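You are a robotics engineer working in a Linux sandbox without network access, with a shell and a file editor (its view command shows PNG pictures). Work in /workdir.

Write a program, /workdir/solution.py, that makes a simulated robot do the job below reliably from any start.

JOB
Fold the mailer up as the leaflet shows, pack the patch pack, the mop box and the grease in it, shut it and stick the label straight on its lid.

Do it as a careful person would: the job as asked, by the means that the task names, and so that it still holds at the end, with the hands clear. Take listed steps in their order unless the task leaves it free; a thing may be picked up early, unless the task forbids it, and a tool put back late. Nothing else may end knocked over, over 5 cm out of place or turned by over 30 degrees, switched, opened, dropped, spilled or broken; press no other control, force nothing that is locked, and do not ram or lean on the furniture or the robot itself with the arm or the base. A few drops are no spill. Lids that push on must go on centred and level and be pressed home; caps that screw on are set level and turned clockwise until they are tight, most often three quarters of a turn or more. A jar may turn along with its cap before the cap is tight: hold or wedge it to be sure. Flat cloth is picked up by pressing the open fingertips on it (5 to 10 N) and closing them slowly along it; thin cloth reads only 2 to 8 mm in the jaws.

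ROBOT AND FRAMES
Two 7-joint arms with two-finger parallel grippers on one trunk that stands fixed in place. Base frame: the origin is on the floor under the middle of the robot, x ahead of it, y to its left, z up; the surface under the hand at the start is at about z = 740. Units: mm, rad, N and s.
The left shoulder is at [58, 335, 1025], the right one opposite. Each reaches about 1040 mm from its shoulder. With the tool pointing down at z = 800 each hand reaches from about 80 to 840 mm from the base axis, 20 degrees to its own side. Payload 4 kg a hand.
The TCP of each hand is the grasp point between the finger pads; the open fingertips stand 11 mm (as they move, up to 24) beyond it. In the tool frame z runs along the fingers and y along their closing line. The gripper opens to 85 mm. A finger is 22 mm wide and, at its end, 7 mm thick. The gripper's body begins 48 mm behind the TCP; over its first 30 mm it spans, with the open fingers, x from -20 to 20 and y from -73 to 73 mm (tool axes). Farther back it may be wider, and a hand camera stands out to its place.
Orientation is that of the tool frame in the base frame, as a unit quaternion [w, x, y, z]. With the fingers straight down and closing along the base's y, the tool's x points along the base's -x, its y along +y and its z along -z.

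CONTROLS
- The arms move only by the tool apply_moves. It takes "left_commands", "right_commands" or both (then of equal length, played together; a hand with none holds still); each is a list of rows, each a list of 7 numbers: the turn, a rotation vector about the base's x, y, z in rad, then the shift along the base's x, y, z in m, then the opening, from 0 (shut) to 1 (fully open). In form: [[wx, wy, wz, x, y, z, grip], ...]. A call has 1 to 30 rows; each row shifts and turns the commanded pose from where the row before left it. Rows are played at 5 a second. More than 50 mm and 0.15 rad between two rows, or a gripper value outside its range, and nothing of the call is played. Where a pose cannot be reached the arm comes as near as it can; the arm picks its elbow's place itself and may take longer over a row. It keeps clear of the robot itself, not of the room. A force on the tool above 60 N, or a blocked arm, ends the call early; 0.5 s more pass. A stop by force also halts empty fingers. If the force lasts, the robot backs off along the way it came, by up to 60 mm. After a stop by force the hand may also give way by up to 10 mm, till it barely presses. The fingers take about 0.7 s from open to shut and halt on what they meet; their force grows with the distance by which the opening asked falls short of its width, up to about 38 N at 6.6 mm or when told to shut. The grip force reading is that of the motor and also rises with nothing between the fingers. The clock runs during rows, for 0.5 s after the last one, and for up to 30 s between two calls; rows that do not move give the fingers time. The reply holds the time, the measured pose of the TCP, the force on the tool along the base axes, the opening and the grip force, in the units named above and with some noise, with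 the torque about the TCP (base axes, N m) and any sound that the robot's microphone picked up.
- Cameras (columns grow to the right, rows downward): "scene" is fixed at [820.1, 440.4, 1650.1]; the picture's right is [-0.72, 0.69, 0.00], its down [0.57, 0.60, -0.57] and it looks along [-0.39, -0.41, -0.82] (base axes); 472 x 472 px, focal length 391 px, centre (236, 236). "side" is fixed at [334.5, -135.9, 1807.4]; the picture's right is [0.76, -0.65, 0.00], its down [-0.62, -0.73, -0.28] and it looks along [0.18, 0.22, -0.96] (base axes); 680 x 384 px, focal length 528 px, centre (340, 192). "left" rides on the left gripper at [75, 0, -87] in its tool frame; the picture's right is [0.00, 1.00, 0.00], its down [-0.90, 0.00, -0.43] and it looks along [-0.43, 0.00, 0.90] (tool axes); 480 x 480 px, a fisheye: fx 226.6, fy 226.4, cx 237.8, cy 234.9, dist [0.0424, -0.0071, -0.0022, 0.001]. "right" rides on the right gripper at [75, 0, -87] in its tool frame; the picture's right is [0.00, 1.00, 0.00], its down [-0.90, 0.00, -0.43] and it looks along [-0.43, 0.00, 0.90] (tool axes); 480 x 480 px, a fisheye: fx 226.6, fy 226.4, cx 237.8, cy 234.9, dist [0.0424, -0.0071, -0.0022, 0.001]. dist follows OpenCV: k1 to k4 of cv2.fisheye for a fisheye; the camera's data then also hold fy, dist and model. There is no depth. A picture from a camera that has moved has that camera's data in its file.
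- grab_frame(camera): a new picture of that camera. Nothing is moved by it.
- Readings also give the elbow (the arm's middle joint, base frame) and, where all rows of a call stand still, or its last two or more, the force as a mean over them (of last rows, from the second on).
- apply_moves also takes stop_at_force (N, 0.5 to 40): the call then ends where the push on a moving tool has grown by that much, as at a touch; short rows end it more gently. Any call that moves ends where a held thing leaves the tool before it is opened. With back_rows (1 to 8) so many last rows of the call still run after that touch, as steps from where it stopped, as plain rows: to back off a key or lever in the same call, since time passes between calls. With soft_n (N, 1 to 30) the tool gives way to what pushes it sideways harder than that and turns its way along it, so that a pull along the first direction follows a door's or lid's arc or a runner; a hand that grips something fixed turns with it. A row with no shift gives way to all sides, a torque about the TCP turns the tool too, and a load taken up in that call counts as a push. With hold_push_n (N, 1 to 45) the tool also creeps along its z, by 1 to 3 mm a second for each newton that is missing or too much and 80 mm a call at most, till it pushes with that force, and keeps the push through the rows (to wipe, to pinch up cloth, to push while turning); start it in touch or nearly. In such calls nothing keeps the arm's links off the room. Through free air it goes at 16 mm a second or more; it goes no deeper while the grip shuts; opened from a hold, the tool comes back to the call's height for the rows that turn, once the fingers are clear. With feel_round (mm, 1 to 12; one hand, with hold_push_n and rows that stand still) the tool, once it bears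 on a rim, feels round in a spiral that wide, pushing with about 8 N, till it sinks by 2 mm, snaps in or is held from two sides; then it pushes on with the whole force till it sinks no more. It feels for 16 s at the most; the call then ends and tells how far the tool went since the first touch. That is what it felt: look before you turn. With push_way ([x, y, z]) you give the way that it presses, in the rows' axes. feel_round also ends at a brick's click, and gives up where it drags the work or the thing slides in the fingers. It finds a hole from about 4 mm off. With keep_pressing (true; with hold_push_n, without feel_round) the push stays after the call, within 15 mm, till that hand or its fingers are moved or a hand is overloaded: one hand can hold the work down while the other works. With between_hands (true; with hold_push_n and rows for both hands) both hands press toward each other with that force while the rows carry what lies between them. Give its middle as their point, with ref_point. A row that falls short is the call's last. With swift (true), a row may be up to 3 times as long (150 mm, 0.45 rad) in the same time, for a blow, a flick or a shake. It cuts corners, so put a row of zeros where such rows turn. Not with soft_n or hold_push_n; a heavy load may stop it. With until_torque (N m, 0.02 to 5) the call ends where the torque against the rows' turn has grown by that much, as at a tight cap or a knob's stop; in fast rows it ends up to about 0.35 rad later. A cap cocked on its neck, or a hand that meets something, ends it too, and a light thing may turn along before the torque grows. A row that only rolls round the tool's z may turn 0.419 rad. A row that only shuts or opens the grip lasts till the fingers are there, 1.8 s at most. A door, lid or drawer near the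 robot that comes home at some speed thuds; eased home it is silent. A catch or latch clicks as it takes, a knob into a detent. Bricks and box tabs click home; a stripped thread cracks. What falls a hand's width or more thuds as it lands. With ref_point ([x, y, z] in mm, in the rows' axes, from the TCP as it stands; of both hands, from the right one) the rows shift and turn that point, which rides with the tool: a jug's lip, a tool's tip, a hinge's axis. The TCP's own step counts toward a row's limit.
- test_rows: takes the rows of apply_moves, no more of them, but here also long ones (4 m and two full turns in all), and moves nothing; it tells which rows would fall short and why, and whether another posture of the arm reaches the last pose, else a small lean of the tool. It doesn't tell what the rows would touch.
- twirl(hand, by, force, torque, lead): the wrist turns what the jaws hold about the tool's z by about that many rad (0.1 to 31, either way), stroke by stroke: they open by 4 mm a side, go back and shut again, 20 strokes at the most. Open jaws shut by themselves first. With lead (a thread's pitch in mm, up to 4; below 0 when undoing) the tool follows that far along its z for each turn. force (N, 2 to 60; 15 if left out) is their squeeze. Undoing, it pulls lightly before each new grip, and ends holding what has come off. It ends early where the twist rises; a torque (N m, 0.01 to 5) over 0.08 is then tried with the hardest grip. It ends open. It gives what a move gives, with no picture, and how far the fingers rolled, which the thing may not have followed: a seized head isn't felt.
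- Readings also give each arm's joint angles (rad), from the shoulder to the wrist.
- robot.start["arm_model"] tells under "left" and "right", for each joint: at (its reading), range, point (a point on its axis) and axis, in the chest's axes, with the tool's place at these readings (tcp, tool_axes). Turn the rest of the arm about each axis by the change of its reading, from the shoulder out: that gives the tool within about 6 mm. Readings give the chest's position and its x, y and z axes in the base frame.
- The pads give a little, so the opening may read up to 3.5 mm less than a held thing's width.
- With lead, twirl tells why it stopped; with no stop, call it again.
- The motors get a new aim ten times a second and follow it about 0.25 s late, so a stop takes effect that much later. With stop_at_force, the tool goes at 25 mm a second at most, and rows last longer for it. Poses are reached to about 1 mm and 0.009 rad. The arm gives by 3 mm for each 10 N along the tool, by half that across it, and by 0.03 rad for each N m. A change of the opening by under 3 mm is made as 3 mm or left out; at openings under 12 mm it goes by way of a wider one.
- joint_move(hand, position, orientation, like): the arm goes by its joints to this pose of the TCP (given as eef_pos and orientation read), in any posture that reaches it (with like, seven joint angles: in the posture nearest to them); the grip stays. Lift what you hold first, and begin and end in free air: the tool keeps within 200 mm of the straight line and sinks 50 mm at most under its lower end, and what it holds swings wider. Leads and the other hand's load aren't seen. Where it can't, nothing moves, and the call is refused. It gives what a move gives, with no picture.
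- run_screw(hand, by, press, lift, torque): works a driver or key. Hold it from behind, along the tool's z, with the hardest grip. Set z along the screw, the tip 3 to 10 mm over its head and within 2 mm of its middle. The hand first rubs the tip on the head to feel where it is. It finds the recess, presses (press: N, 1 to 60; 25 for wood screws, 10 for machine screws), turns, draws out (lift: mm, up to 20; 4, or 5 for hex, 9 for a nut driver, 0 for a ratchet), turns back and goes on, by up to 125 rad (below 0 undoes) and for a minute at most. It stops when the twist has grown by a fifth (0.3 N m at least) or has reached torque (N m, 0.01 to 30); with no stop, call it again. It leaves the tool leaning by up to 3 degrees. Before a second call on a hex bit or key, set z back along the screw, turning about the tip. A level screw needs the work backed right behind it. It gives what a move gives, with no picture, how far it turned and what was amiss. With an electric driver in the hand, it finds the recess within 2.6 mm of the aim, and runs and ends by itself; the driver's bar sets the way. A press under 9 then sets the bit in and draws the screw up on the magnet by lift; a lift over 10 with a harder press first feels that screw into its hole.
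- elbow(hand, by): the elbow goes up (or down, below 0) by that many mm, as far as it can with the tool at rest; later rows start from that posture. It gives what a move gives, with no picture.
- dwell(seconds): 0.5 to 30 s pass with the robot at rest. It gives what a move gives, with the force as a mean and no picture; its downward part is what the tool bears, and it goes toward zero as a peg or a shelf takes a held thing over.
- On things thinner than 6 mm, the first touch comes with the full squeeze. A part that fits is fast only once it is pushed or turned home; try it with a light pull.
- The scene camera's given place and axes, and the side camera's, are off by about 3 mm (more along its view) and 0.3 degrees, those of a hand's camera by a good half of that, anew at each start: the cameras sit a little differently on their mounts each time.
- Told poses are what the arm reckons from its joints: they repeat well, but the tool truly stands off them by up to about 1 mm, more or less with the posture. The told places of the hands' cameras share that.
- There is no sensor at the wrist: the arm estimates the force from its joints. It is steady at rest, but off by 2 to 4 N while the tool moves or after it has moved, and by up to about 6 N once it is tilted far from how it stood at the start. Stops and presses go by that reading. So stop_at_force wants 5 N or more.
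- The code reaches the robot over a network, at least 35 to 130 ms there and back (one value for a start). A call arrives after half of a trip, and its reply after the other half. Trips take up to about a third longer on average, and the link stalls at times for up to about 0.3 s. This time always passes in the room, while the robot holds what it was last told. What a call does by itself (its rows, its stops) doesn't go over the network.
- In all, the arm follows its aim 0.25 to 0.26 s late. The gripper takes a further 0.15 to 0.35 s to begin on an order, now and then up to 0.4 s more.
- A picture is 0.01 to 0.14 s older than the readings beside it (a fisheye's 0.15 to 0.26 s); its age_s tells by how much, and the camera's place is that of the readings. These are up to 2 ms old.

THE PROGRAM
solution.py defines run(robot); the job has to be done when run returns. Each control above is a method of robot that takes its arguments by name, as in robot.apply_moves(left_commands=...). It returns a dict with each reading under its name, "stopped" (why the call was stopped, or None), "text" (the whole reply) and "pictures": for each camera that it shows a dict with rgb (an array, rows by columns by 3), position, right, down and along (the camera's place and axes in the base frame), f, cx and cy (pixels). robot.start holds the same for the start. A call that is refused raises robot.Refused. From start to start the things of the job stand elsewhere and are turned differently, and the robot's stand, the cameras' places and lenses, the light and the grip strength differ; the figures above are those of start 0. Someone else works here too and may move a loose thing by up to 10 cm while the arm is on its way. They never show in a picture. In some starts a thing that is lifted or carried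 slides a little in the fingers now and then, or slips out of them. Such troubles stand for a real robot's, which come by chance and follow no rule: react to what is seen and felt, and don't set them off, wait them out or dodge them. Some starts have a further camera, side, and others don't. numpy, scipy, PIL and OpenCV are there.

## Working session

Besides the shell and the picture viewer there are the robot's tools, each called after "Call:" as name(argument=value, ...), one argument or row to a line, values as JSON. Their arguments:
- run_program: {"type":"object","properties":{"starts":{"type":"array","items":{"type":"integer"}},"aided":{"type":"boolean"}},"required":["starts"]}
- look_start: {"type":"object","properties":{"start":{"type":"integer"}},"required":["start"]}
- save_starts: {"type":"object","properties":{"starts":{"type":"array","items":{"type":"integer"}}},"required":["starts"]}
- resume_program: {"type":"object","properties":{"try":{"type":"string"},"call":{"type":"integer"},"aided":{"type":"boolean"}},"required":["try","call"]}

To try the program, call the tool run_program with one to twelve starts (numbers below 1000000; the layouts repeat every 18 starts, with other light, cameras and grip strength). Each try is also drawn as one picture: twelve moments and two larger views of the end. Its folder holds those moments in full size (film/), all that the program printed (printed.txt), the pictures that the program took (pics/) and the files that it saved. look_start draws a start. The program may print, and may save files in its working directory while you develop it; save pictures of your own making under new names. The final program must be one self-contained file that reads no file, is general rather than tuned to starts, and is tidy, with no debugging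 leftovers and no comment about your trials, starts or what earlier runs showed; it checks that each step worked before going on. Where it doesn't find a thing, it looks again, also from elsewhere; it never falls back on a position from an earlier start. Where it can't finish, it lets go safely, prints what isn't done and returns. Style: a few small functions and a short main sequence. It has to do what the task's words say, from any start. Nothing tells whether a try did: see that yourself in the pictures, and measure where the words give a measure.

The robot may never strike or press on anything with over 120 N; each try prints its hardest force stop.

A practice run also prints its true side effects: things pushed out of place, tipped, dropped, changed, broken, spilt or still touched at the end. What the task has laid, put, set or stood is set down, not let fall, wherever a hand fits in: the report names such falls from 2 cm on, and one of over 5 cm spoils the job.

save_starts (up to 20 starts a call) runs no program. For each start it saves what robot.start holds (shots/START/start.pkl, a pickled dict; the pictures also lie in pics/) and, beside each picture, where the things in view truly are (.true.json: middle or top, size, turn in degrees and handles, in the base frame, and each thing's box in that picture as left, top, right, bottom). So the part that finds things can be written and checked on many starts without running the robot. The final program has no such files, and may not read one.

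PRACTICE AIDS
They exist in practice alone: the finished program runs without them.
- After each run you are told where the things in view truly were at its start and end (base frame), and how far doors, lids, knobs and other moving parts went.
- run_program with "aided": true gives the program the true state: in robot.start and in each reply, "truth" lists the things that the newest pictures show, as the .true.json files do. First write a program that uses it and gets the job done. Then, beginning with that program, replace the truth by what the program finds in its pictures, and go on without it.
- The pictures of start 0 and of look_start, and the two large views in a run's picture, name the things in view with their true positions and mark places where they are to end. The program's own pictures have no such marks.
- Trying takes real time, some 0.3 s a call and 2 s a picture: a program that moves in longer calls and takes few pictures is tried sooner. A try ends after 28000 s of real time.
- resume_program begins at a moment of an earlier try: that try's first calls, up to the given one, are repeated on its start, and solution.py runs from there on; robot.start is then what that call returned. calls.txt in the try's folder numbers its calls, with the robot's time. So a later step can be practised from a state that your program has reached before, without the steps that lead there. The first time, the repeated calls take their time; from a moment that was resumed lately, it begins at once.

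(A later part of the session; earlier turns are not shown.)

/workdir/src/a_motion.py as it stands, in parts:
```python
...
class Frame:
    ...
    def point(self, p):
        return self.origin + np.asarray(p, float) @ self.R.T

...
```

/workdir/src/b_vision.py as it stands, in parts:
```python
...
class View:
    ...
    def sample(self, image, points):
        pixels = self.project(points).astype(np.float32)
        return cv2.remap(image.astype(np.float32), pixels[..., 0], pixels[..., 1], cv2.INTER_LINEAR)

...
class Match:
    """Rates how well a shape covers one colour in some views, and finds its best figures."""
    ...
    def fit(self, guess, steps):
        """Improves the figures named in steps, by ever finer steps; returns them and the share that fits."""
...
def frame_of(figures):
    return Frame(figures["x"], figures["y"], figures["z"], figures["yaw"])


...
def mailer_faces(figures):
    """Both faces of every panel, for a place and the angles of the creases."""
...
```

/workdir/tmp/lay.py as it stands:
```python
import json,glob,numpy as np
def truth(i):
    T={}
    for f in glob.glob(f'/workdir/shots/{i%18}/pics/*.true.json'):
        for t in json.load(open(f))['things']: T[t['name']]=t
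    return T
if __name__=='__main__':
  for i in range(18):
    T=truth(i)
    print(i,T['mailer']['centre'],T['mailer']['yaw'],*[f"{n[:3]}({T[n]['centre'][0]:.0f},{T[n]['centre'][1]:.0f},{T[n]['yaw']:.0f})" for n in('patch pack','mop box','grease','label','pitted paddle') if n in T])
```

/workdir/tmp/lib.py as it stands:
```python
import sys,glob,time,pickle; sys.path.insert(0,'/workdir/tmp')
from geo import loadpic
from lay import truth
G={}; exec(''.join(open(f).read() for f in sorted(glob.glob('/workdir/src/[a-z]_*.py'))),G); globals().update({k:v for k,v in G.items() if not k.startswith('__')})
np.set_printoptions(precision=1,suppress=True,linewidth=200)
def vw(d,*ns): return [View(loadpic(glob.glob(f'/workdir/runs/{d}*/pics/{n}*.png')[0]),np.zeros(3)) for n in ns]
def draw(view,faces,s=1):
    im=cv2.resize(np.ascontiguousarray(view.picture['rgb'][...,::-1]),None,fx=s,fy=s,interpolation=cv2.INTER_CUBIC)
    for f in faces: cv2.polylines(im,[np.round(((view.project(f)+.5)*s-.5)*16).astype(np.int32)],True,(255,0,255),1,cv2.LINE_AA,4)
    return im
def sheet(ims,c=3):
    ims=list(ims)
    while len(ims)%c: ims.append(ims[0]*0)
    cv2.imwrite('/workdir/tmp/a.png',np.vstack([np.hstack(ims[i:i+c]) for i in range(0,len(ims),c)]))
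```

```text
truly, at the start (base frame, mm): mailer middle [508.0, 17.0, 741.0], turned 73.0 degrees; patch pack middle [397.0, 326.0, 749.0], turned -86.0 degrees; mailer inside top [504.0, 19.0, 743.0], turned 73.0 degrees; mop box middle [546.0, 376.0, 748.0], turned 170.0 degrees; grease middle [370.0, -291.0, 750.0], turned -125.0 degrees; label middle [479.0, -291.0, 816.0], turned -91.0 degrees; label feeder middle [532.0, -292.0, 777.0], turned -91.0 degrees; mailer left inner wall middle [451.0, -166.0, 741.0], turned to 0.0 degrees (shut 90.0, open 0.0); mailer left wall top middle [460.0, -135.0, 741.0], turned to 0.0 degrees (shut 90.0, open 0.0); mailer left front ear middle [552.0, -122.0, 741.0], turned to -0.0 degrees (shut 90.0, open 0.0); mailer right inner wall middle [565.0, 200.0, 741.0], turned to 0.0 degrees (shut 90.0, open 0.0); mailer right back ear middle [464.0, 157.0, 741.0], turned to 0.0 degrees (shut 90.0, open 0.0); mailer right wall top middle [556.0, 170.0, 741.0], turned to 0.0 degrees (shut 90.0, open 0.0); mailer left outer wall middle [470.0, -104.0, 741.0], turned to -0.0 degrees (shut 90.0, open 0.0); mailer right outer wall middle [546.0, 139.0, 741.0], turned to -0.0 degrees (shut 90.0, open 0.0); mailer right lid wing middle [378.0, 172.0, 741.0], turned to 0.0 degrees (shut 90.0, open 0.0)
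truly, at the end (base frame, mm): mailer middle [508.0, 17.0, 742.0], turned 73.0 degrees; patch pack middle [397.0, 326.0, 749.0], turned -86.0 degrees; mailer inside top [504.0, 18.0, 743.0], turned 73.0 degrees; mop box middle [546.0, 376.0, 748.0], turned 170.0 degrees; grease middle [370.0, -291.0, 750.0], turned -125.0 degrees; label middle [479.0, -291.0, 816.0], turned -91.0 degrees; mailer back wall middle [426.0, 43.0, 741.0], turned to 0.0 degrees (shut 90.0, open 0.0); mailer front wall middle [589.0, -8.0, 742.0], turned to 0.0 degrees (shut 90.0, open 0.0); mailer left outer wall middle [470.0, -104.0, 742.0], turned to 0.0 degrees (shut 90.0, open 0.0); mailer right outer wall middle [546.0, 139.0, 742.0], turned to 0.0 degrees (shut 90.0, open 0.0); mailer left back ear middle [392.0, -72.0, 742.0], turned to 0.0 degrees (shut 90.0, open 0.0); mailer right back ear middle [464.0, 157.0, 742.0], turned to 0.0 degrees (shut 90.0, open 0.0); mailer lid middle [346.0, 68.0, 742.0], turned to 0.0 degrees (shut 90.0, open 0.0); mailer left front ear middle [553.0, -122.0, 742.0], turned to 0.0 degrees (shut 90.0, open 0.0); mailer left wall top middle [460.0, -135.0, 742.0], turned to -0.0 degrees (shut 90.0, open 0.0); mailer right front ear middle [624.0, 106.0, 742.0], turned to 0.0 degrees (shut 90.0, open 0.0)
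truly, parts that move: mailer left inner wall turns from 90 (shut) to 0 (open) degrees: 0 at the start, 0 to 0 on the way, 0 at the end; mailer left wall top turns from 90 (shut) to 0 (open) degrees: 0 at the start, 0 to 0 on the way, -0 at the end; mailer left front ear turns from 90 (shut) to 0 (open) degrees: -0 at the start, -0 to -0 on the way, 0 at the end; mailer right inner wall turns from 90 (shut) to 0 (open) degrees: 0 at the start, 0 to 0 on the way, 0 at the end; mailer right back ear turns from 90 (shut) to 0 (open) degrees: 0 at the start, 0 to 0 on the way, 0 at the end; mailer right wall top turns from 90 (shut) to 0 (open) degrees: 0 at the start, 0 to 0 on the way, 0 at the end; mailer left outer wall turns from 90 (shut) to 0 (open) degrees: -0 at the start, -0 to -0 on the way, 0 at the end; mailer right outer wall turns from 90 (shut) to 0 (open) degrees: -0 at the start, -0 to -0 on the way, 0 at the end
z left (0.2,-0.4,2.7) [-1.1  0.7  7.7] 0.0
z left (0.2,-0.5,2.6) [-1.5  1.   9.3] 0.0

start 25: the program ran to its end; ended at 35 s after 14 calls; force stops 0; side effects: none; picture: runs/037_start25/film.png
truly, at the start (base frame, mm): mailer middle [494.0, 89.0, 741.0], turned -95.0 degrees; patch pack middle [748.0, 287.0, 749.0], turned -80.0 degrees; mailer inside top [498.0, 89.0, 743.0], turned -95.0 degrees; mop box middle [573.0, 363.0, 748.0], turned -7.0 degrees; grease middle [495.0, -216.0, 750.0], turned -25.0 degrees; label middle [557.0, -344.0, 816.0], turned -99.0 degrees; mailer right inner wall middle [478.0, -102.0, 741.0], turned to 0.0 degrees (shut 90.0, open 0.0); label feeder middle [610.0, -352.0, 777.0], turned -99.0 degrees; mailer right wall top middle [481.0, -70.0, 741.0], turned to 0.0 degrees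 (shut 90.0, open 0.0); mailer right outer wall middle [484.0, -38.0, 741.0], turned to -0.0 degrees (shut 90.0, open 0.0); mailer right back ear middle [568.0, -37.0, 741.0], turned to 0.0 degrees (shut 90.0, open 0.0); mailer left inner wall middle [509.0, 280.0, 741.0], turned to 0.0 degrees (shut 90.0, open 0.0); mailer left wall top middle [507.0, 248.0, 741.0], turned to 0.0 degrees (shut 90.0, open 0.0); mailer left outer wall middle [504.0, 216.0, 741.0], turned to -0.0 degrees (shut 90.0, open 0.0); mailer left front ear middle [420.0, 215.0, 741.0], turned to -0.0 degrees (shut 90.0, open 0.0); mailer right front ear middle [400.0, -24.0, 741.0], turned to -0.0 degrees (shut 90.0, open 0.0)
truly, at the end (base frame, mm): mailer middle [494.0, 89.0, 742.0], turned -95.0 degrees; patch pack middle [748.0, 287.0, 749.0], turned -80.0 degrees; mailer inside top [498.0, 89.0, 743.0], turned -95.0 degrees; mop box middle [573.0, 363.0, 748.0], turned -7.0 degrees; grease middle [495.0, -216.0, 750.0], turned -25.0 degrees; label middle [557.0, -344.0, 816.0], turned -99.0 degrees; mailer back wall middle [579.0, 82.0, 742.0], turned to 0.0 degrees (shut 90.0, open 0.0); mailer front wall middle [409.0, 96.0, 742.0], turned to 0.0 degrees (shut 90.0, open 0.0); mailer left outer wall middle [504.0, 216.0, 742.0], turned to 0.0 degrees (shut 90.0, open 0.0); mailer right outer wall middle [484.0, -38.0, 742.0], turned to 0.0 degrees (shut 90.0, open 0.0); mailer left back ear middle [587.0, 202.0, 742.0], turned to 0.0 degrees (shut 90.0, open 0.0); mailer right back ear middle [568.0, -37.0, 742.0], turned to 0.0 degrees (shut 90.0, open 0.0); mailer lid middle [663.0, 75.0, 742.0], turned to -0.0 degrees (shut 90.0, open 0.0); mailer left front ear middle [420.0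, 215.0, 742.0], turned to 0.0 degrees (shut 90.0, open 0.0); mailer right front ear middle [400.0, -24.0, 742.0], turned to 0.0 degrees (shut 90.0, open 0.0); mailer left wall top middle [507.0, 248.0, 742.0], turned to -0.0 degrees (shut 90.0, open 0.0)
truly, parts that move: mailer right inner wall turns from 90 (shut) to 0 (open) degrees: 0 at the start, 0 to 0 on the way, 0 at the end; mailer right wall top turns from 90 (shut) to 0 (open) degrees: 0 at the start, 0 to 0 on the way, 0 at the end; mailer right outer wall turns from 90 (shut) to 0 (open) degrees: -0 at the start, -0 to -0 on the way, 0 at the end; mailer right back ear turns from 90 (shut) to 0 (open) degrees: 0 at the start, 0 to 0 on the way, 0 at the end; mailer left inner wall turns from 90 (shut) to 0 (open) degrees: 0 at the start, 0 to 0 on the way, 0 at the end; mailer left wall top turns from 90 (shut) to 0 (open) degrees: 0 at the start, 0 to 0 on the way, -0 at the end; mailer left outer wall turns from 90 (shut) to 0 (open) degrees: -0 at the start, -0 to -0 on the way, 0 at the end; mailer left front ear turns from 90 (shut) to 0 (open) degrees: -0 at the start, -0 to -0 on the way, 0 at the end
z left (0.2,0.3,2.7) [-1.4  0.3  7.3] 0.0
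z left (0.2,0.3,2.7) [-1.4  0.3  7.3] 0.0

start 26: the program ran to its end; ended at 36 s after 14 calls; force stops 0; side effects: none; picture: runs/037_start26/film.png
truly, at the start (base frame, mm): mailer middle [438.0, -82.0, 741.0], turned -77.0 degrees; patch pack middle [589.0, 193.0, 749.0], turned -118.0 degrees; mailer inside top [442.0, -81.0, 743.0], turned -77.0 degrees; mop box middle [450.0, 253.0, 748.0], turned 36.0 degrees; grease middle [409.0, -413.0, 750.0], turned 108.0 degrees; label middle [515.0, -357.0, 816.0], turned -72.0 degrees; mailer left lid wing middle [580.0, 61.0, 741.0], turned to 0.0 degrees (shut 90.0, open 0.0); mailer left back ear middle [494.0, 53.0, 741.0], turned to 0.0 degrees (shut 90.0, open 0.0); label feeder middle [565.0, -340.0, 777.0], turned -72.0 degrees; mailer right wall top middle [474.0, -238.0, 741.0], turned to 0.0 degrees (shut 90.0, open 0.0); mailer right inner wall middle [481.0, -269.0, 741.0], turned to 0.0 degrees (shut 90.0, open 0.0); mailer right outer wall middle [466.0, -206.0, 741.0], turned to -0.0 degrees (shut 90.0, open 0.0); mailer left wall top middle [403.0, 74.0, 741.0], turned to 0.0 degrees (shut 90.0, open 0.0); mailer left outer wall middle [410.0, 42.0, 741.0], turned to -0.0 degrees (shut 90.0, open 0.0); mailer left inner wall middle [396.0, 105.0, 741.0], turned to 0.0 degrees (shut 90.0, open 0.0); mailer right back ear middle [547.0, -180.0, 741.0], turned to 0.0 degrees (shut 90.0, open 0.0)
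truly, at the end (base frame, mm): mailer middle [438.0, -82.0, 742.0], turned -77.0 degrees; patch pack middle [589.0, 193.0, 749.0], turned -118.0 degrees; mailer inside top [442.0, -81.0, 743.0], turned -77.0 degrees; mop box middle [450.0, 253.0, 748.0], turned 36.0 degrees; grease middle [409.0, -413.0, 750.0], turned 108.0 degrees; label middle [515.0, -357.0, 816.0], turned -72.0 degrees; mailer back wall middle [522.0, -63.0, 742.0], turned to 0.0 degrees (shut 90.0, open 0.0); mailer front wall middle [355.0, -101.0, 742.0], turned to 0.0 degrees (shut 90.0, open 0.0); mailer left outer wall middle [410.0, 42.0, 742.0], turned to 0.0 degrees (shut 90.0, open 0.0); mailer right outer wall middle [466.0, -206.0, 742.0], turned to 0.0 degrees (shut 90.0, open 0.0); mailer left back ear middle [494.0, 53.0, 742.0], turned to 0.0 degrees (shut 90.0, open 0.0); mailer right back ear middle [547.0, -180.0, 742.0], turned to 0.0 degrees (shut 90.0, open 0.0); mailer lid middle [603.0, -45.0, 742.0], turned to -0.0 degrees (shut 90.0, open 0.0); mailer left front ear middle [330.0, 16.0, 742.0], turned to 0.0 degrees (shut 90.0, open 0.0); mailer right front ear middle [383.0, -218.0, 742.0], turned to 0.0 degrees (shut 90.0, open 0.0); mailer left wall top middle [403.0, 74.0, 742.0], turned to -0.0 degrees (shut 90.0, open 0.0)
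truly, parts that move: mailer left lid wing turns from 90 (shut) to 0 (open) degrees: 0 at the start, 0 to 0 on the way, 0 at the end; mailer left back ear turns from 90 (shut) to 0 (open) degrees: 0 at the start, 0 to 0 on the way, 0 at the end; mailer right wall top turns from 90 (shut) to 0 (open) degrees: 0 at the start, 0 to 0 on the way, 0 at the end; mailer right inner wall turns from 90 (shut) to 0 (open) degrees: 0 at the start, 0 to 0 on the way, 0 at the end; mailer right outer wall turns from 90 (shut) to 0 (open) degrees: -0 at the start, -0 to -0 on the way, 0 at the end; mailer left wall top turns from 90 (shut) to 0 (open) degrees: 0 at the start, 0 to 0 on the way, -0 at the end; mailer left outer wall turns from 90 (shut) to 0 (open) degrees: -0 at the start, -0 to -0 on the way, 0 at the end; mailer left inner wall turns from 90 (shut) to 0 (open) degrees: 0 at the start, 0 to 0 on the way, 0 at the end
z right (-0.3,-0.0,2.8) [-4.  -1.7  8.2] 0.0
z right (-0.3,-0.0,2.8) [-4.  -1.6  8. ] 0.0

start 28: the program ran to its end; ended at 35 s after 14 calls; force stops 0; side effects: none; picture: runs/037_start28/film.png
truly, at the start (base frame, mm): mailer middle [463.0, -57.0, 741.0], turned -107.0 degrees; patch pack middle [542.0, 264.0, 749.0], turned -107.0 degrees; mailer inside top [467.0, -58.0, 743.0], turned -107.0 degrees; mop box middle [635.0, 199.0, 748.0], turned -121.0 degrees; grease middle [433.0, -342.0, 750.0], turned -15.0 degrees; label middle [543.0, -288.0, 816.0], turned -106.0 degrees; mailer left inner wall middle [520.0, 126.0, 741.0], turned to 0.0 degrees (shut 90.0, open 0.0); mailer left wall top middle [510.0, 96.0, 741.0], turned to 0.0 degrees (shut 90.0, open 0.0); label feeder middle [594.0, -303.0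, 777.0], turned -106.0 degrees; mailer left outer wall middle [501.0, 65.0, 741.0], turned to -0.0 degrees (shut 90.0, open 0.0); mailer right inner wall middle [407.0, -240.0, 741.0], turned to 0.0 degrees (shut 90.0, open 0.0); mailer right wall top middle [416.0, -209.0, 741.0], turned to 0.0 degrees (shut 90.0, open 0.0); mailer right back ear middle [508.0, -196.0, 741.0], turned to 0.0 degrees (shut 90.0, open 0.0); mailer left front ear middle [418.0, 83.0, 741.0], turned to -0.0 degrees (shut 90.0, open 0.0); mailer left back ear middle [579.0, 33.0, 741.0], turned to 0.0 degrees (shut 90.0, open 0.0); mailer right outer wall middle [425.0, -179.0, 741.0], turned to -0.0 degrees (shut 90.0, open 0.0)
truly, at the end (base frame, mm): mailer middle [463.0, -57.0, 742.0], turned -107.0 degrees; patch pack middle [542.0, 264.0, 749.0], turned -107.0 degrees; mailer inside top [467.0, -58.0, 743.0], turned -107.0 degrees; mop box middle [635.0, 199.0, 748.0], turned -121.0 degrees; grease middle [433.0, -342.0, 750.0], turned -15.0 degrees; label middle [543.0, -288.0, 816.0], turned -106.0 degrees; mailer back wall middle [545.0, -82.0, 742.0], turned to 0.0 degrees (shut 90.0, open 0.0); mailer front wall middle [382.0, -32.0, 742.0], turned to 0.0 degrees (shut 90.0, open 0.0); mailer right outer wall middle [425.0, -179.0, 742.0], turned to 0.0 degrees (shut 90.0, open 0.0); mailer left outer wall middle [501.0, 65.0, 742.0], turned to 0.0 degrees (shut 90.0, open 0.0); mailer right back ear middle [508.0, -196.0, 742.0], turned to 0.0 degrees (shut 90.0, open 0.0); mailer left back ear middle [579.0, 33.0, 742.0], turned to 0.0 degrees (shut 90.0, open 0.0); mailer lid middle [625.0, -107.0, 742.0], turned to -0.0 degrees (shut 90.0, open 0.0); mailer right front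 ear middle [347.0, -146.0, 742.0], turned to 0.0 degrees (shut 90.0, open 0.0); mailer left front ear middle [418.0, 83.0, 742.0], turned to 0.0 degrees (shut 90.0, open 0.0); mailer right wall top middle [416.0, -209.0, 742.0], turned to -0.0 degrees (shut 90.0, open 0.0)
truly, parts that move: mailer left inner wall turns from 90 (shut) to 0 (open) degrees: 0 at the start, 0 to 0 on the way, 0 at the end; mailer left wall top turns from 90 (shut) to 0 (open) degrees: 0 at the start, 0 to 0 on the way, -0 at the end; mailer left outer wall turns from 90 (shut) to 0 (open) degrees: -0 at the start, -0 to -0 on the way, 0 at the end; mailer right inner wall turns from 90 (shut) to 0 (open) degrees: 0 at the start, 0 to 0 on the way, 0 at the end; mailer right wall top turns from 90 (shut) to 0 (open) degrees: 0 at the start, 0 to 0 on the way, -0 at the end; mailer right back ear turns from 90 (shut) to 0 (open) degrees: 0 at the start, 0 to 0 on the way, 0 at the end; mailer left front ear turns from 90 (shut) to 0 (open) degrees: -0 at the start, -0 to -0 on the way, 0 at the end; mailer left back ear turns from 90 (shut) to 0 (open) degrees: 0 at the start, 0 to 0 on the way, 0 at the end
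z right (0.2,-0.3,2.8) [-2.   0.2  7.8] 0.0
z right (0.2,-0.3,2.8) [-2.1  0.1  8. ] 0.0

start 29: the program crashed; ended at 25 s after 10 calls; force stops 0; side effects: none; picture: runs/037_start29/film.png
truly, at the start (base frame, mm): mailer middle [521.0, 54.0, 741.0], turned -86.0 degrees; patch pack middle [576.0, 365.0, 749.0], turned -75.0 degrees; mailer inside top [525.0, 55.0, 743.0], turned -86.0 degrees; mop box middle [473.0, 408.0, 748.0], turned 77.0 degrees; grease middle [593.0, -319.0, 750.0], turned -99.0 degrees; label middle [660.0, -305.0, 816.0], turned -69.0 degrees; mailer right inner wall middle [533.0, -137.0, 741.0], turned to 0.0 degrees (shut 90.0, open 0.0); mailer right wall top middle [531.0, -105.0, 741.0], turned to 0.0 degrees (shut 90.0, open 0.0); mailer right outer wall middle [529.0, -73.0, 741.0], turned to -0.0 degrees (shut 90.0, open 0.0); mailer right front ear middle [445.0, -71.0, 741.0], turned to -0.0 degrees (shut 90.0, open 0.0); label feeder middle [709.0, -286.0, 777.0], turned -69.0 degrees; mailer right back ear middle [613.0, -60.0, 741.0], turned to 0.0 degrees (shut 90.0, open 0.0); mailer left front ear middle [429.0, 168.0, 741.0], turned to -0.0 degrees (shut 90.0, open 0.0); mailer left outer wall middle [513.0, 182.0, 741.0], turned to -0.0 degrees (shut 90.0, open 0.0); mailer left wall top middle [511.0, 214.0, 741.0], turned to 0.0 degrees (shut 90.0, open 0.0); mailer left inner wall middle [509.0, 246.0, 741.0], turned to 0.0 degrees (shut 90.0, open 0.0)
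truly, at the end (base frame, mm): mailer middle [521.0, 54.0, 741.0], turned -86.0 degrees; patch pack middle [576.0, 365.0, 749.0], turned -75.0 degrees; mailer inside top [525.0, 55.0, 743.0], turned -86.0 degrees; mop box middle [473.0, 408.0, 748.0], turned 77.0 degrees; grease middle [593.0, -319.0, 750.0], turned -99.0 degrees; label middle [660.0, -305.0, 816.0], turned -69.0 degrees; mailer left inner wall middle [509.0, 246.0, 741.0], turned to 0.0 degrees (shut 90.0, open 0.0); mailer left wall top middle [511.0, 214.0, 741.0], turned to 0.0 degrees (shut 90.0, open 0.0); mailer left outer wall middle [513.0, 182.0, 741.0], turned to -0.0 degrees (shut 90.0, open 0.0); mailer left front ear middle [429.0, 168.0, 741.0], turned to -0.0 degrees (shut 90.0, open 0.0); mailer right inner wall middle [533.0, -137.0, 741.0], turned to 0.0 degrees (shut 90.0, open 0.0); mailer left back ear middle [597.0, 179.0, 741.0], turned to 0.0 degrees (shut 90.0, open 0.0); mailer right wall top middle [531.0, -105.0, 741.0], turned to 0.0 degrees (shut 90.0, open 0.0); mailer right outer wall middle [529.0, -73.0, 741.0], turned to -0.0 degrees (shut 90.0, open 0.0); label feeder middle [709.0, -286.0, 777.0], turned -69.0 degrees; mailer right front ear middle [445.0, -71.0, 741.0], turned to -0.0 degrees (shut 90.0, open 0.0)
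truly, parts that move: mailer right inner wall turns from 90 (shut) to 0 (open) degrees: 0 at the start, 0 to 0 on the way, 0 at the end; mailer right wall top turns from 90 (shut) to 0 (open) degrees: 0 at the start, 0 to 0 on the way, 0 at the end; mailer right outer wall turns from 90 (shut) to 0 (open) degrees: -0 at the start, -0 to -0 on the way, -0 at the end; mailer right front ear turns from 90 (shut) to 0 (open) degrees: -0 at the start, -0 to -0 on the way, -0 at the end; mailer right back ear turns from 90 (shut) to 0 (open) degrees: 0 at the start, 0 to 0 on the way, 0 at the end; mailer left front ear turns from 90 (shut) to 0 (open) degrees: -0 at the start, -0 to -0 on the way, -0 at the end; mailer left outer wall turns from 90 (shut) to 0 (open) degrees: -0 at the start, -0 to -0 on the way, -0 at the end; mailer left wall top turns from 90 (shut) to 0 (open) degrees: 0 at the start, 0 to 0 on the way, 0 at the end
Traceback (most recent call last):
  File "solution.py", line 844, in run
    try: main(S)
         ~~~~^^^
  File "solution.py", line 850, in main
    b=frame_of(find_blank(V_,740)); h='left' if b.origin[1]>0 else 'right'
  File "solution.py", line 333, in frame_of
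    return Frame(figures["x"], figures["y"], figures["z"], figures["yaw"])
                 ~~~~~~~^^^^^
TypeError: 'NoneType' object is not subscriptable

start 30: the program ran to its end; ended at 35 s after 14 calls; force stops 0; side effects: none; picture: runs/037_start30/film.png
truly, at the start (base frame, mm): mailer middle [453.0, -43.0, 741.0], turned 102.0 degrees; patch pack middle [402.0, 263.0, 749.0], turned -38.0 degrees; mailer inside top [449.0, -44.0, 743.0], turned 102.0 degrees; mop box middle [645.0, 224.0, 748.0], turned -95.0 degrees; grease middle [378.0, -279.0, 750.0], turned -131.0 degrees; label middle [647.0, -331.0, 816.0], turned -80.0 degrees; mailer right front ear middle [511.0, 91.0, 741.0], turned to -0.0 degrees (shut 90.0, open 0.0); mailer right wall top middle [421.0, 113.0, 741.0], turned to 0.0 degrees (shut 90.0, open 0.0); mailer right outer wall middle [427.0, 81.0, 741.0], turned to -0.0 degrees (shut 90.0, open 0.0); mailer right inner wall middle [414.0, 144.0, 741.0], turned to 0.0 degrees (shut 90.0, open 0.0); mailer left inner wall middle [492.0, -231.0, 741.0], turned to 0.0 degrees (shut 90.0, open 0.0); mailer front wall middle [537.0, -26.0, 741.0], turned to 0.0 degrees (shut 90.0, open 0.0); mailer left wall top middle [486.0, -200.0, 741.0], turned to 0.0 degrees (shut 90.0, open 0.0); mailer left outer wall middle [479.0, -168.0, 741.0], turned to -0.0 degrees (shut 90.0, open 0.0); mailer left back ear middle [395.0, -178.0, 741.0], turned to 0.0 degrees (shut 90.0, open 0.0); mailer right back ear middle [346.0, 57.0, 741.0], turned to 0.0 degrees (shut 90.0, open 0.0)
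truly, at the end (base frame, mm): mailer middle [453.0, -44.0, 742.0], turned 102.0 degrees; patch pack middle [402.0, 263.0, 749.0], turned -38.0 degrees; mailer inside top [449.0, -44.0, 743.0], turned 102.0 degrees; mop box middle [645.0, 224.0, 748.0], turned -95.0 degrees; grease middle [378.0, -279.0, 750.0], turned -131.0 degrees; label middle [647.0, -331.0, 816.0], turned -80.0 degrees; mailer back wall middle [369.0, -61.0, 742.0], turned to 0.0 degrees (shut 90.0, open 0.0); mailer front wall middle [537.0, -26.0, 742.0], turned to 0.0 degrees (shut 90.0, open 0.0); mailer left outer wall middle [479.0, -168.0, 742.0], turned to 0.0 degrees (shut 90.0, open 0.0); mailer right outer wall middle [427.0, 81.0, 742.0], turned to 0.0 degrees (shut 90.0, open 0.0); mailer left back ear middle [395.0, -178.0, 742.0], turned to 0.0 degrees (shut 90.0, open 0.0); mailer right back ear middle [346.0, 57.0, 742.0], turned to 0.0 degrees (shut 90.0, open 0.0); mailer lid middle [287.0, -78.0, 742.0], turned to -0.0 degrees (shut 90.0, open 0.0); mailer left front ear middle [560.0, -144.0, 742.0], turned to 0.0 degrees (shut 90.0, open 0.0); mailer left wall top middle [486.0, -200.0, 742.0], turned to -0.0 degrees (shut 90.0, open 0.0); mailer right front ear middle [511.0, 91.0, 742.0], turned to 0.0 degrees (shut 90.0, open 0.0)
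truly, parts that move: mailer right front ear turns from 90 (shut) to 0 (open) degrees: -0 at the start, -0 to -0 on the way, 0 at the end; mailer right wall top turns from 90 (shut) to 0 (open) degrees: 0 at the start, 0 to 0 on the way, 0 at the end; mailer right outer wall turns from 90 (shut) to 0 (open) degrees: -0 at the start, -0 to -0 on the way, 0 at the end; mailer right inner wall turns from 90 (shut) to 0 (open) degrees: 0 at the start, 0 to 0 on the way, 0 at the end; mailer left inner wall turns from 90 (shut) to 0 (open) degrees: 0 at the start, 0 to 0 on the way, 0 at the end; mailer front wall turns from 90 (shut) to 0 (open) degrees: 0 at the start, 0 to 0 on the way, 0 at the end; mailer left wall top turns from 90 (shut) to 0 (open) degrees: 0 at the start, 0 to 0 on the way, -0 at the end; mailer left outer wall turns from 90 (shut) to 0 (open) degrees: -0 at the start, -0 to -0 on the way, 0 at the end
z right (0.2,0.2,2.6) [ 0.4 -1.2  7.7] 0.0
z right (0.2,0.2,2.6) [ 0.4 -1.1  7.7] 0.0

start 33: the program ran to its end; ended at 34 s after 14 calls; force stops 0; side effects: none; picture: runs/037_start33/film.png
truly, at the start (base frame, mm): mailer middle [548.0, 103.0, 741.0], turned -103.0 degrees; patch pack middle [451.0, 332.0, 749.0], turned 78.0 degrees; mailer inside top [552.0, 102.0, 743.0], turned -103.0 degrees; mop box middle [721.0, 328.0, 748.0], turned -91.0 degrees; grease middle [584.0, -190.0, 750.0], turned 117.0 degrees; label middle [692.0, -289.0, 816.0], turned -112.0 degrees; mailer right inner wall middle [504.0, -84.0, 741.0], turned to 0.0 degrees (shut 90.0, open 0.0); mailer right wall top middle [511.0, -53.0, 741.0], turned to 0.0 degrees (shut 90.0, open 0.0); mailer right outer wall middle [519.0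, -22.0, 741.0], turned to -0.0 degrees (shut 90.0, open 0.0); mailer right front ear middle [439.0, 5.0, 741.0], turned to -0.0 degrees (shut 90.0, open 0.0); mailer left front ear middle [494.0, 238.0, 741.0], turned to -0.0 degrees (shut 90.0, open 0.0); mailer left wall top middle [585.0, 258.0, 741.0], turned to 0.0 degrees (shut 90.0, open 0.0); mailer left outer wall middle [577.0, 227.0, 741.0], turned to -0.0 degrees (shut 90.0, open 0.0); mailer left inner wall middle [592.0, 289.0, 741.0], turned to 0.0 degrees (shut 90.0, open 0.0); mailer right back ear middle [602.0, -33.0, 741.0], turned to 0.0 degrees (shut 90.0, open 0.0); mailer front wall middle [465.0, 122.0, 741.0], turned to 0.0 degrees (shut 90.0, open 0.0)
truly, at the end (base frame, mm): mailer middle [548.0, 102.0, 742.0], turned -103.0 degrees; patch pack middle [451.0, 332.0, 749.0], turned 78.0 degrees; mailer inside top [552.0, 102.0, 743.0], turned -103.0 degrees; mop box middle [721.0, 328.0, 748.0], turned -91.0 degrees; grease middle [584.0, -190.0, 750.0], turned 117.0 degrees; label middle [692.0, -289.0, 816.0], turned -112.0 degrees; mailer back wall middle [631.0, 83.0, 742.0], turned to 0.0 degrees (shut 90.0, open 0.0); mailer front wall middle [465.0, 122.0, 742.0], turned to 0.0 degrees (shut 90.0, open 0.0); mailer right outer wall middle [519.0, -22.0, 742.0], turned to 0.0 degrees (shut 90.0, open 0.0); mailer left outer wall middle [577.0, 227.0, 742.0], turned to 0.0 degrees (shut 90.0, open 0.0); mailer right back ear middle [602.0, -33.0, 742.0], turned to 0.0 degrees (shut 90.0, open 0.0); mailer left back ear middle [658.0, 200.0, 742.0], turned to 0.0 degrees (shut 90.0, open 0.0); mailer lid middle [713.0, 63.0, 742.0], turned to -0.0 degrees (shut 90.0, open 0.0);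 mailer right front ear middle [439.0, 5.0, 742.0], turned to 0.0 degrees (shut 90.0, open 0.0); mailer left front ear middle [494.0, 238.0, 742.0], turned to 0.0 degrees (shut 90.0, open 0.0); mailer right wall top middle [511.0, -53.0, 742.0], turned to -0.0 degrees (shut 90.0, open 0.0)
truly, parts that move: mailer right inner wall turns from 90 (shut) to 0 (open) degrees: 0 at the start, 0 to 0 on the way, 0 at the end; mailer right wall top turns from 90 (shut) to 0 (open) degrees: 0 at the start, 0 to 0 on the way, -0 at the end; mailer right outer wall turns from 90 (shut) to 0 (open) degrees: -0 at the start, -0 to -0 on the way, 0 at the end; mailer right front ear turns from 90 (shut) to 0 (open) degrees: -0 at the start, -0 to -0 on the way, 0 at the end; mailer left front ear turns from 90 (shut) to 0 (open) degrees: -0 at the start, -0 to -0 on the way, 0 at the end; mailer left wall top turns from 90 (shut) to 0 (open) degrees: 0 at the start, 0 to 0 on the way, 0 at the end; mailer left outer wall turns from 90 (shut) to 0 (open) degrees: -0 at the start, -0 to -0 on the way, 0 at the end; mailer left inner wall turns from 90 (shut) to 0 (open) degrees: 0 at the start, 0 to 0 on the way, 0 at the end
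z left (0.4,-0.1,2.8) [-1.2  3.5  8.1] 0.0
z left (0.4,-0.1,2.8) [-1.2  3.6  8.1] 0.0

start 34: the program ran to its end; ended at 46 s after 14 calls; force stops 0; side effects: none; picture: runs/037_start34/film.png
truly, at the start (base frame, mm): mailer middle [449.0, -16.0, 741.0], turned -90.0 degrees; patch pack middle [604.0, 179.0, 749.0], turned -58.0 degrees; mailer inside top [453.0, -16.0, 743.0], turned -90.0 degrees; mop box middle [664.0, 294.0, 748.0], turned -84.0 degrees; grease middle [527.0, -419.0, 750.0], turned 70.0 degrees; label middle [626.0, -377.0, 816.0], turned -70.0 degrees; mailer left inner wall middle [451.0, 175.0, 741.0], turned to 0.0 degrees (shut 90.0, open 0.0); label feeder middle [676.0, -358.0, 777.0], turned -70.0 degrees; mailer left wall top middle [451.0, 144.0, 741.0], turned to 0.0 degrees (shut 90.0, open 0.0); mailer left back ear middle [534.0, 103.0, 741.0], turned to 0.0 degrees (shut 90.0, open 0.0); mailer left outer wall middle [450.0, 111.0, 741.0], turned to -0.0 degrees (shut 90.0, open 0.0); mailer right inner wall middle [448.0, -208.0, 741.0], turned to 0.0 degrees (shut 90.0, open 0.0); mailer left lid wing middle [621.0, 91.0, 741.0], turned to 0.0 degrees (shut 90.0, open 0.0); mailer right wall top middle [448.0, -176.0, 741.0], turned to 0.0 degrees (shut 90.0, open 0.0); mailer left front ear middle [366.0, 104.0, 741.0], turned to -0.0 degrees (shut 90.0, open 0.0); pitted paddle middle [465.0, 425.0, 778.0], turned -90.0 degrees
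truly, at the end (base frame, mm): mailer middle [449.0, -16.0, 742.0], turned -90.0 degrees; patch pack middle [604.0, 179.0, 749.0], turned -58.0 degrees; mailer inside top [453.0, -16.0, 743.0], turned -90.0 degrees; mop box middle [664.0, 294.0, 748.0], turned -84.0 degrees; grease middle [527.0, -419.0, 750.0], turned 70.0 degrees; label middle [626.0, -377.0, 816.0], turned -70.0 degrees; mailer back wall middle [535.0, -17.0, 741.0], turned to 0.0 degrees (shut 90.0, open 0.0); mailer front wall middle [364.0, -15.0, 742.0], turned to 0.0 degrees (shut 90.0, open 0.0); mailer right outer wall middle [448.0, -144.0, 742.0], turned to 0.0 degrees (shut 90.0, open 0.0); mailer left outer wall middle [451.0, 111.0, 742.0], turned to 0.0 degrees (shut 90.0, open 0.0); mailer right back ear middle [533.0, -137.0, 742.0], turned to 0.0 degrees (shut 90.0, open 0.0); mailer left back ear middle [535.0, 103.0, 742.0], turned to 0.0 degrees (shut 90.0, open 0.0); mailer lid middle [619.0, -17.0, 742.0], turned to 0.0 degrees (shut 90.0, open 0.0); mailer right front ear middle [364.0, -135.0, 742.0], turned to 0.0 degrees (shut 90.0, open 0.0); mailer left front ear middle [366.0, 104.0, 742.0], turned to 0.0 degrees (shut 90.0, open 0.0); mailer right wall top middle [448.0, -176.0, 742.0], turned to -0.0 degrees (shut 90.0, open 0.0)
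truly, parts that move: mailer left inner wall turns from 90 (shut) to 0 (open) degrees: 0 at the start, 0 to 0 on the way, 0 at the end; mailer left wall top turns from 90 (shut) to 0 (open) degrees: 0 at the start, 0 to 0 on the way, 0 at the end; mailer left back ear turns from 90 (shut) to 0 (open) degrees: 0 at the start, 0 to 0 on the way, 0 at the end; mailer left outer wall turns from 90 (shut) to 0 (open) degrees: -0 at the start, -0 to -0 on the way, 0 at the end; mailer right inner wall turns from 90 (shut) to 0 (open) degrees: 0 at the start, 0 to 0 on the way, 0 at the end; mailer left lid wing turns from 90 (shut) to 0 (open) degrees: 0 at the start, 0 to 0 on the way, 0 at the end; mailer right wall top turns from 90 (shut) to 0 (open) degrees: 0 at the start, 0 to 0 on the way, -0 at the end; mailer left front ear turns from 90 (shut) to 0 (open) degrees: -0 at the start, -0 to -0 on the way, 0 at the end
z right (-0.2,0.0,2.9) [-1.7 -0.3  8.3] 0.0
z right (-0.2,0.0,2.9) [-1.7 -0.1  8.2] 0.0

start 35: the program ran to its end; ended at 36 s after 14 calls; force stops 0; side effects: none; picture: runs/037_start35/film.png
truly, at the start (base frame, mm): mailer middle [465.0, 83.0, 741.0], turned -123.0 degrees; patch pack middle [414.0, 268.0, 749.0], turned -155.0 degrees; mailer inside top [468.0, 81.0, 743.0], turned -123.0 degrees; mop box middle [544.0, 352.0, 748.0], turned 12.0 degrees; grease middle [427.0, -299.0, 750.0], turned 163.0 degrees; label middle [638.0, -273.0, 816.0], turned -81.0 degrees; mailer left outer wall middle [534.0, 191.0, 741.0], turned to -0.0 degrees (shut 90.0, open 0.0); mailer left wall top middle [551.0, 218.0, 741.0], turned to 0.0 degrees (shut 90.0, open 0.0); mailer left front ear middle [459.0, 230.0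, 741.0], turned to -0.0 degrees (shut 90.0, open 0.0); mailer left inner wall middle [568.0, 245.0, 741.0], turned to 0.0 degrees (shut 90.0, open 0.0); mailer left back ear middle [600.0, 139.0, 741.0], turned to 0.0 degrees (shut 90.0, open 0.0); mailer front wall middle [393.0, 130.0, 741.0], turned to 0.0 degrees (shut 90.0, open 0.0); mailer right lid wing middle [549.0, -100.0, 741.0], turned to 0.0 degrees (shut 90.0, open 0.0); mailer back wall middle [537.0, 37.0, 741.0], turned to -0.0 degrees (shut 90.0, open 0.0); mailer right back ear middle [471.0, -63.0, 741.0], turned to 0.0 degrees (shut 90.0, open 0.0); label feeder middle [691.0, -265.0, 777.0], turned -81.0 degrees
truly, at the end (base frame, mm): mailer middle [465.0, 83.0, 742.0], turned -123.0 degrees; patch pack middle [414.0, 268.0, 749.0], turned -155.0 degrees; mailer inside top [468.0, 81.0, 743.0], turned -123.0 degrees; mop box middle [544.0, 352.0, 748.0], turned 12.0 degrees; grease middle [427.0, -299.0, 750.0], turned 163.0 degrees; label middle [638.0, -273.0, 816.0], turned -81.0 degrees; mailer back wall middle [537.0, 37.0, 742.0], turned to 0.0 degrees (shut 90.0, open 0.0); mailer front wall middle [393.0, 129.0, 742.0], turned to 0.0 degrees (shut 90.0, open 0.0); mailer right outer wall middle [396.0, -24.0, 742.0], turned to 0.0 degrees (shut 90.0, open 0.0); mailer left outer wall middle [534.0, 191.0, 742.0], turned to 0.0 degrees (shut 90.0, open 0.0); mailer right back ear middle [471.0, -63.0, 742.0], turned to 0.0 degrees (shut 90.0, open 0.0); mailer left back ear middle [600.0, 139.0, 742.0], turned to 0.0 degrees (shut 90.0, open 0.0); mailer lid middle [607.0, -8.0, 742.0], turned to -0.0 degrees (shut 90.0, open 0.0); mailer right front ear middle [329.0, 28.0, 742.0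], turned to 0.0 degrees (shut 90.0, open 0.0); mailer left front ear middle [459.0, 230.0, 742.0], turned to 0.0 degrees (shut 90.0, open 0.0); mailer right wall top middle [378.0, -51.0, 742.0], turned to -0.0 degrees (shut 90.0, open 0.0)
truly, parts that move: mailer left outer wall turns from 90 (shut) to 0 (open) degrees: -0 at the start, -0 to -0 on the way, 0 at the end; mailer left wall top turns from 90 (shut) to 0 (open) degrees: 0 at the start, 0 to 0 on the way, 0 at the end; mailer left front ear turns from 90 (shut) to 0 (open) degrees: -0 at the start, -0 to -0 on the way, 0 at the end; mailer left inner wall turns from 90 (shut) to 0 (open) degrees: 0 at the start, 0 to 0 on the way, 0 at the end; mailer left back ear turns from 90 (shut) to 0 (open) degrees: 0 at the start, 0 to 0 on the way, 0 at the end; mailer front wall turns from 90 (shut) to 0 (open) degrees: 0 at the start, 0 to 0 on the way, 0 at the end; mailer right lid wing turns from 90 (shut) to 0 (open) degrees: 0 at the start, 0 to 0 on the way, 0 at the end; mailer back wall turns from 90 (shut) to 0 (open) degrees: -0 at the start, -0 to -0 on the way, 0 at the end
z left (0.0,-0.4,2.8) [-0.9  2.6  8.4] 0.0
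z left (0.0,-0.4,2.9) [-0.1  2.2  6.6] 0.0
```

```bash
cd /workdir/tmp && ls ../runs/037_start29/pics | grep png | tr '\n' ' '; cat > v4.py <<'E'
from lib import *
V=vw('037_start29','000_l','000_r','004','005','009','010')
m=truth(29)['mailer']; f=dict(x=m['centre'][0],y=m['centre'][1],z=740,yaw=m['yaw'])
ims=[]
for v in V:
    M=Match([v],'card',mailer_faces); g,q=M.fit(f,dict(x=3,y=3,yaw=.5)); pts=np.vstack(mailer_faces(g)); pts=(.9*pts+.1*pts.mean(0))[None]
    print(round(q,2),[np.percentile(v.sample(c,pts),[20,50,80]).round(2).tolist() for c in(v.hue,v.saturation,v.light)])
    ims.append(draw(v,mailer_faces(g)))
sheet(ims)
E
python3 v4.py
```

```text
000_left.png 000_right.png 000_scene.png 000_side.png 005_left.png 006_right.png 012_left.png 013_right.png Traceback (most recent call last):
  File "/workdir/tmp/v4.py", line 2, in <module>
    V=vw('037_start29','000_l','000_r','004','005','009','010')
  File "/workdir/tmp/lib.py", line 6, in vw
    def vw(d,*ns): return [View(loadpic(glob.glob(f'/workdir/runs/{d}*/pics/{n}*.png')[0]),np.zeros(3)) for n in ns]
                                        ~~~~~~~~~~~~~~~~~~~~~~~~~~~~~~~~~~~~~~~~~~~~~~^^^
IndexError: list index out of range
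```

View /workdir/tmp/a.png

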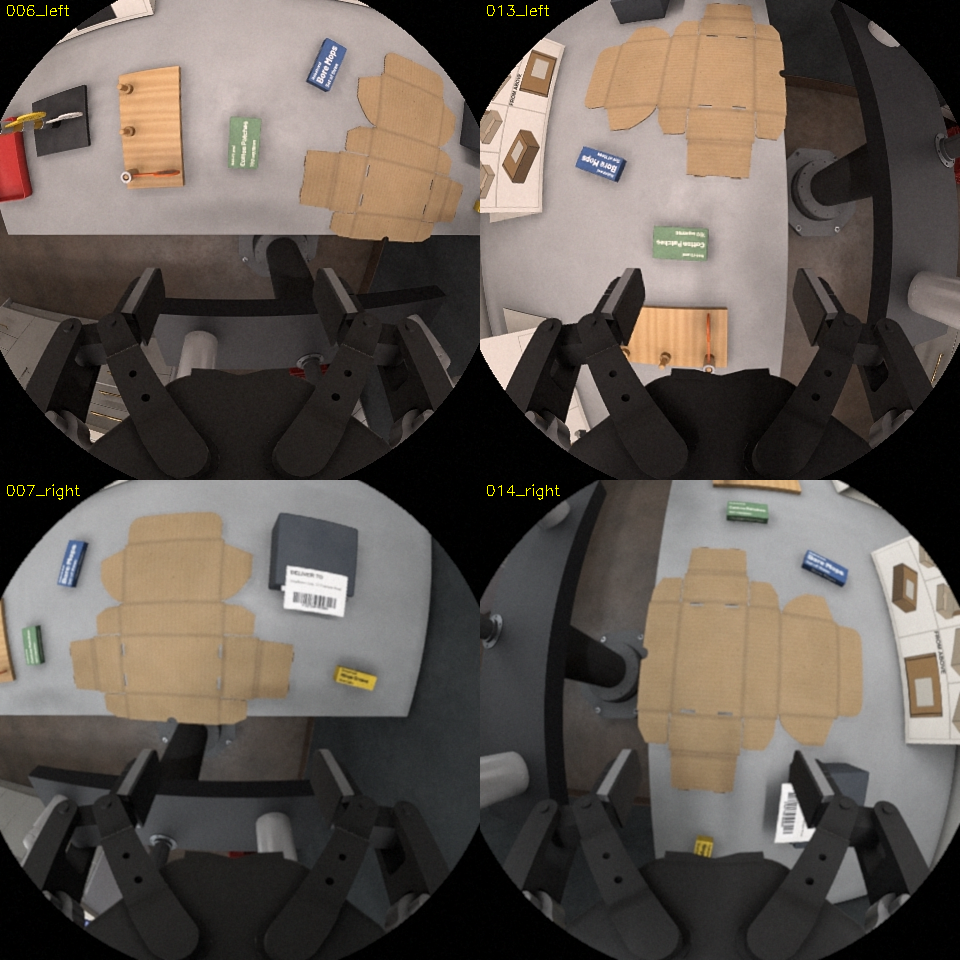

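```bash
cd /workdir/tmp && cat >> lib.py <<'E'
def survey(s):
    d=glob.glob(f'/workdir/runs/03[67]_start{s}')[0]; run=d.split('/')[-1]
    return vw(run+'/../'+run,'000_l','000_r',*(('013','014','006','007') if '036' in run else ('005','006','012','013')))
E
sed -i "s/^V=vw.*/V=survey(29)/" v4.py; python3 v4.py
```

```text
-1.0 [[25.9, 32.81, 220.33], [0.04, 0.06, 0.31], [0.94, 1.03, 1.24]]
0.95 [[32.64, 33.41, 34.33], [0.31, 0.33, 0.34], [1.08, 1.14, 1.19]]
-1.0 [[29.57, 73.03, 220.37], [0.02, 0.03, 0.33], [1.0, 1.03, 1.35]]
1.0 [[33.37, 34.03, 34.72], [0.33, 0.34, 0.35], [1.05, 1.09, 1.13]]
-1.0 [[29.42, 53.53, 219.82], [0.02, 0.04, 0.35], [0.56, 0.96, 1.04]]
1.0 [[32.89, 33.72, 34.45], [0.33, 0.34, 0.35], [1.09, 1.15, 1.21]]
```

View /workdir/tmp/a.png

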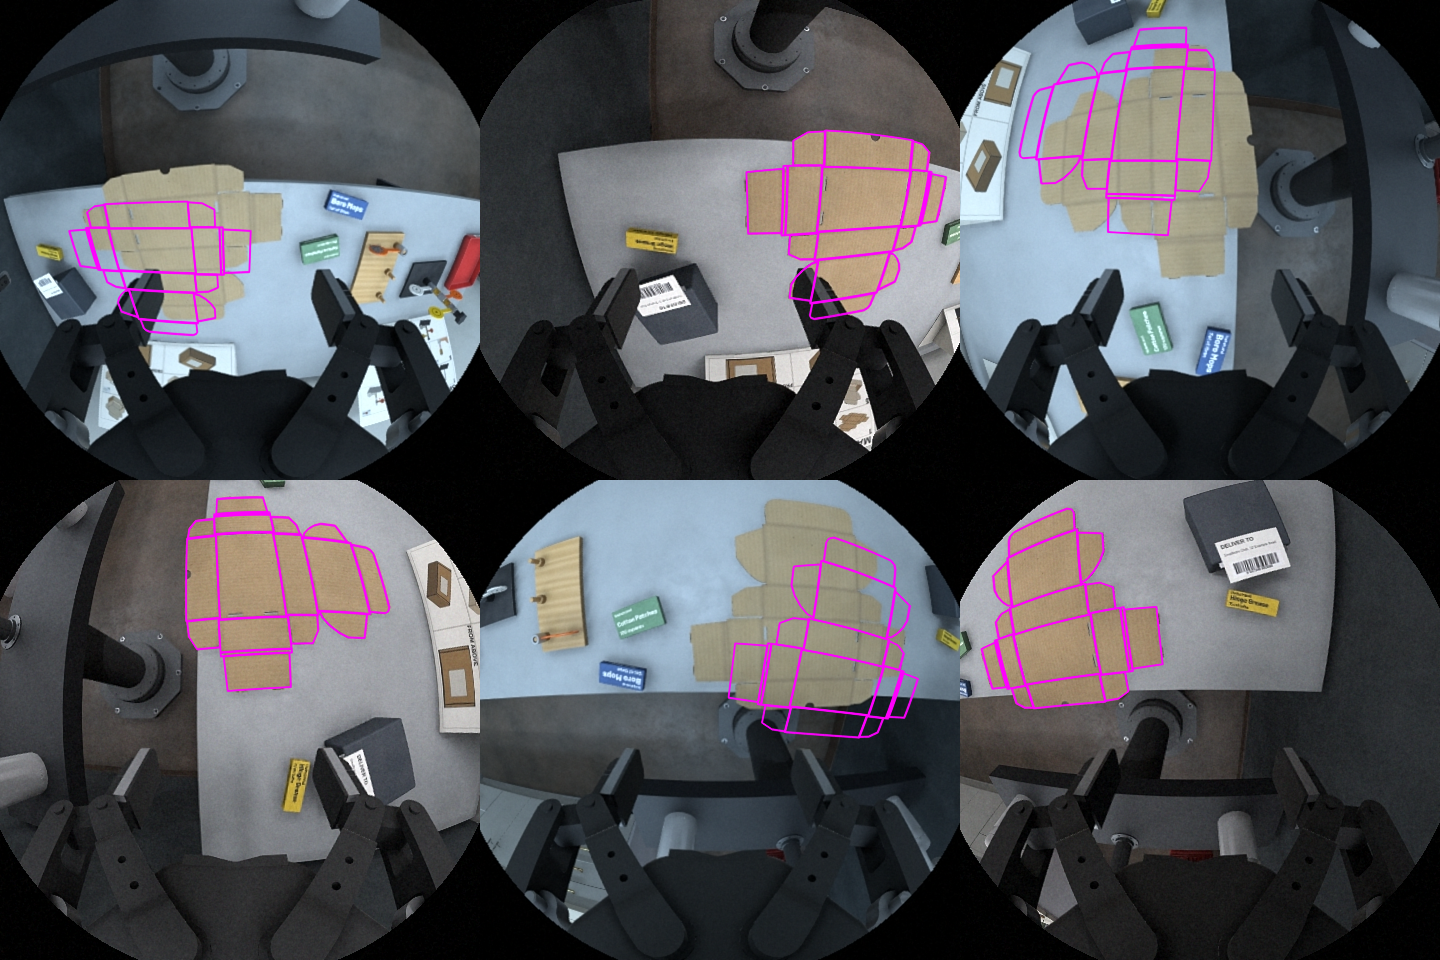

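```bash
cd /workdir/tmp && cat > v5.py <<'E'
from lib import *
np.set_printoptions(precision=2)
for s in range(18,36):
    V=survey(s); m=truth(s)['mailer']; f=dict(x=m['centre'][0],y=m['centre'][1],z=740,yaw=m['yaw']); out=f'{s}'
    for k in(0,1):
        o=[]
        for v in V[k::2]:
            rgb=v.picture['rgb'].astype(float); g=rgb[390:470,200:280].reshape(-1,3).mean(0)
            pts=frame_of(f).point([[u,w,0] for u in(-170,170) for w in(125,135,145,240)])[None]
            t=np.median(np.stack([v.sample(rgb[...,c],pts)[0] for c in range(3)],-1),0)
            o.append([*(g/g[1])[[0,2]],*(t/t[1]/(g/g[1]))[[0,2]],g[1],t[1]])
        o=np.array(o); out+=f' | grip {o[:,:2].mean(0)}±{o[:,:2].std(0).max():.2f} table/grip {np.median(o[:,2:4],0)} g{o[:,4].round().astype(int)} t{o[:,5].round().astype(int)}'
    print(out)
E
python3 v5.py
```

```text
18 | grip [1.04 0.99]±0.02 table/grip [0.97 1.04] g[17 18 30] t[103 171 164] | grip [0.97 1.03]±0.03 table/grip [0.99 1.01] g[15 32 23] t[160 156 161]
19 | grip [1.   0.93]±0.03 table/grip [0.98 1.06] g[17 15 28] t[159 144 143] | grip [1.09 0.86]±0.02 table/grip [0.95 1.04] g[17 36 27] t[161 159 174]
20 | grip [1.   0.97]±0.02 table/grip [0.99 1.03] g[19 17 29] t[157 176 152] | grip [1.01 0.97]±0.02 table/grip [0.98 1.01] g[20 35 22] t[160 152 160]
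21 | grip [0.97 1.02]±0.02 table/grip [1.01 1.  ] g[15 12 24] t[136 134 133] | grip [1.01 0.99]±0.03 table/grip [0.99 1.  ] g[24 44 25] t[187 184 164]
22 | grip [1.04 1.  ]±0.02 table/grip [0.97 1.02] g[22 16 36] t[142 129 145] | grip [0.97 1.03]±0.02 table/grip [0.99 1.01] g[23 39 25] t[156 155 159]
23 | grip [1.15 0.94]±0.02 table/grip [0.93 1.04] g[21 20 31] t[163 164 160] | grip [1.01 1.03]±0.03 table/grip [0.98 1.  ] g[22 41 26] t[185 173 176]Traceback (most recent call last):
  File "/workdir/tmp/v5.py", line 4, in <module>
    V=survey(s); m=truth(s)['mailer']; f=dict(x=m['centre'][0],y=m['centre'][1],z=740,yaw=m['yaw']); out=f'{s}'
  File "/workdir/tmp/lib.py", line 17, in survey
    return vw(run+'/../'+run,'000_l','000_r',*(('013','014','006','007') if '036' in run else ('005','006','012','013')))
  File "/workdir/tmp/lib.py", line 6, in vw
    def vw(d,*ns): return [View(loadpic(glob.glob(f'/workdir/runs/{d}*/pics/{n}*.png')[0]),np.zeros(3)) for n in ns]
                                        ~~~~~~~~~~~~~~~~~~~~~~~~~~~~~~~~~~~~~~~~~~~~~~^^^
IndexError: list index out of range
```

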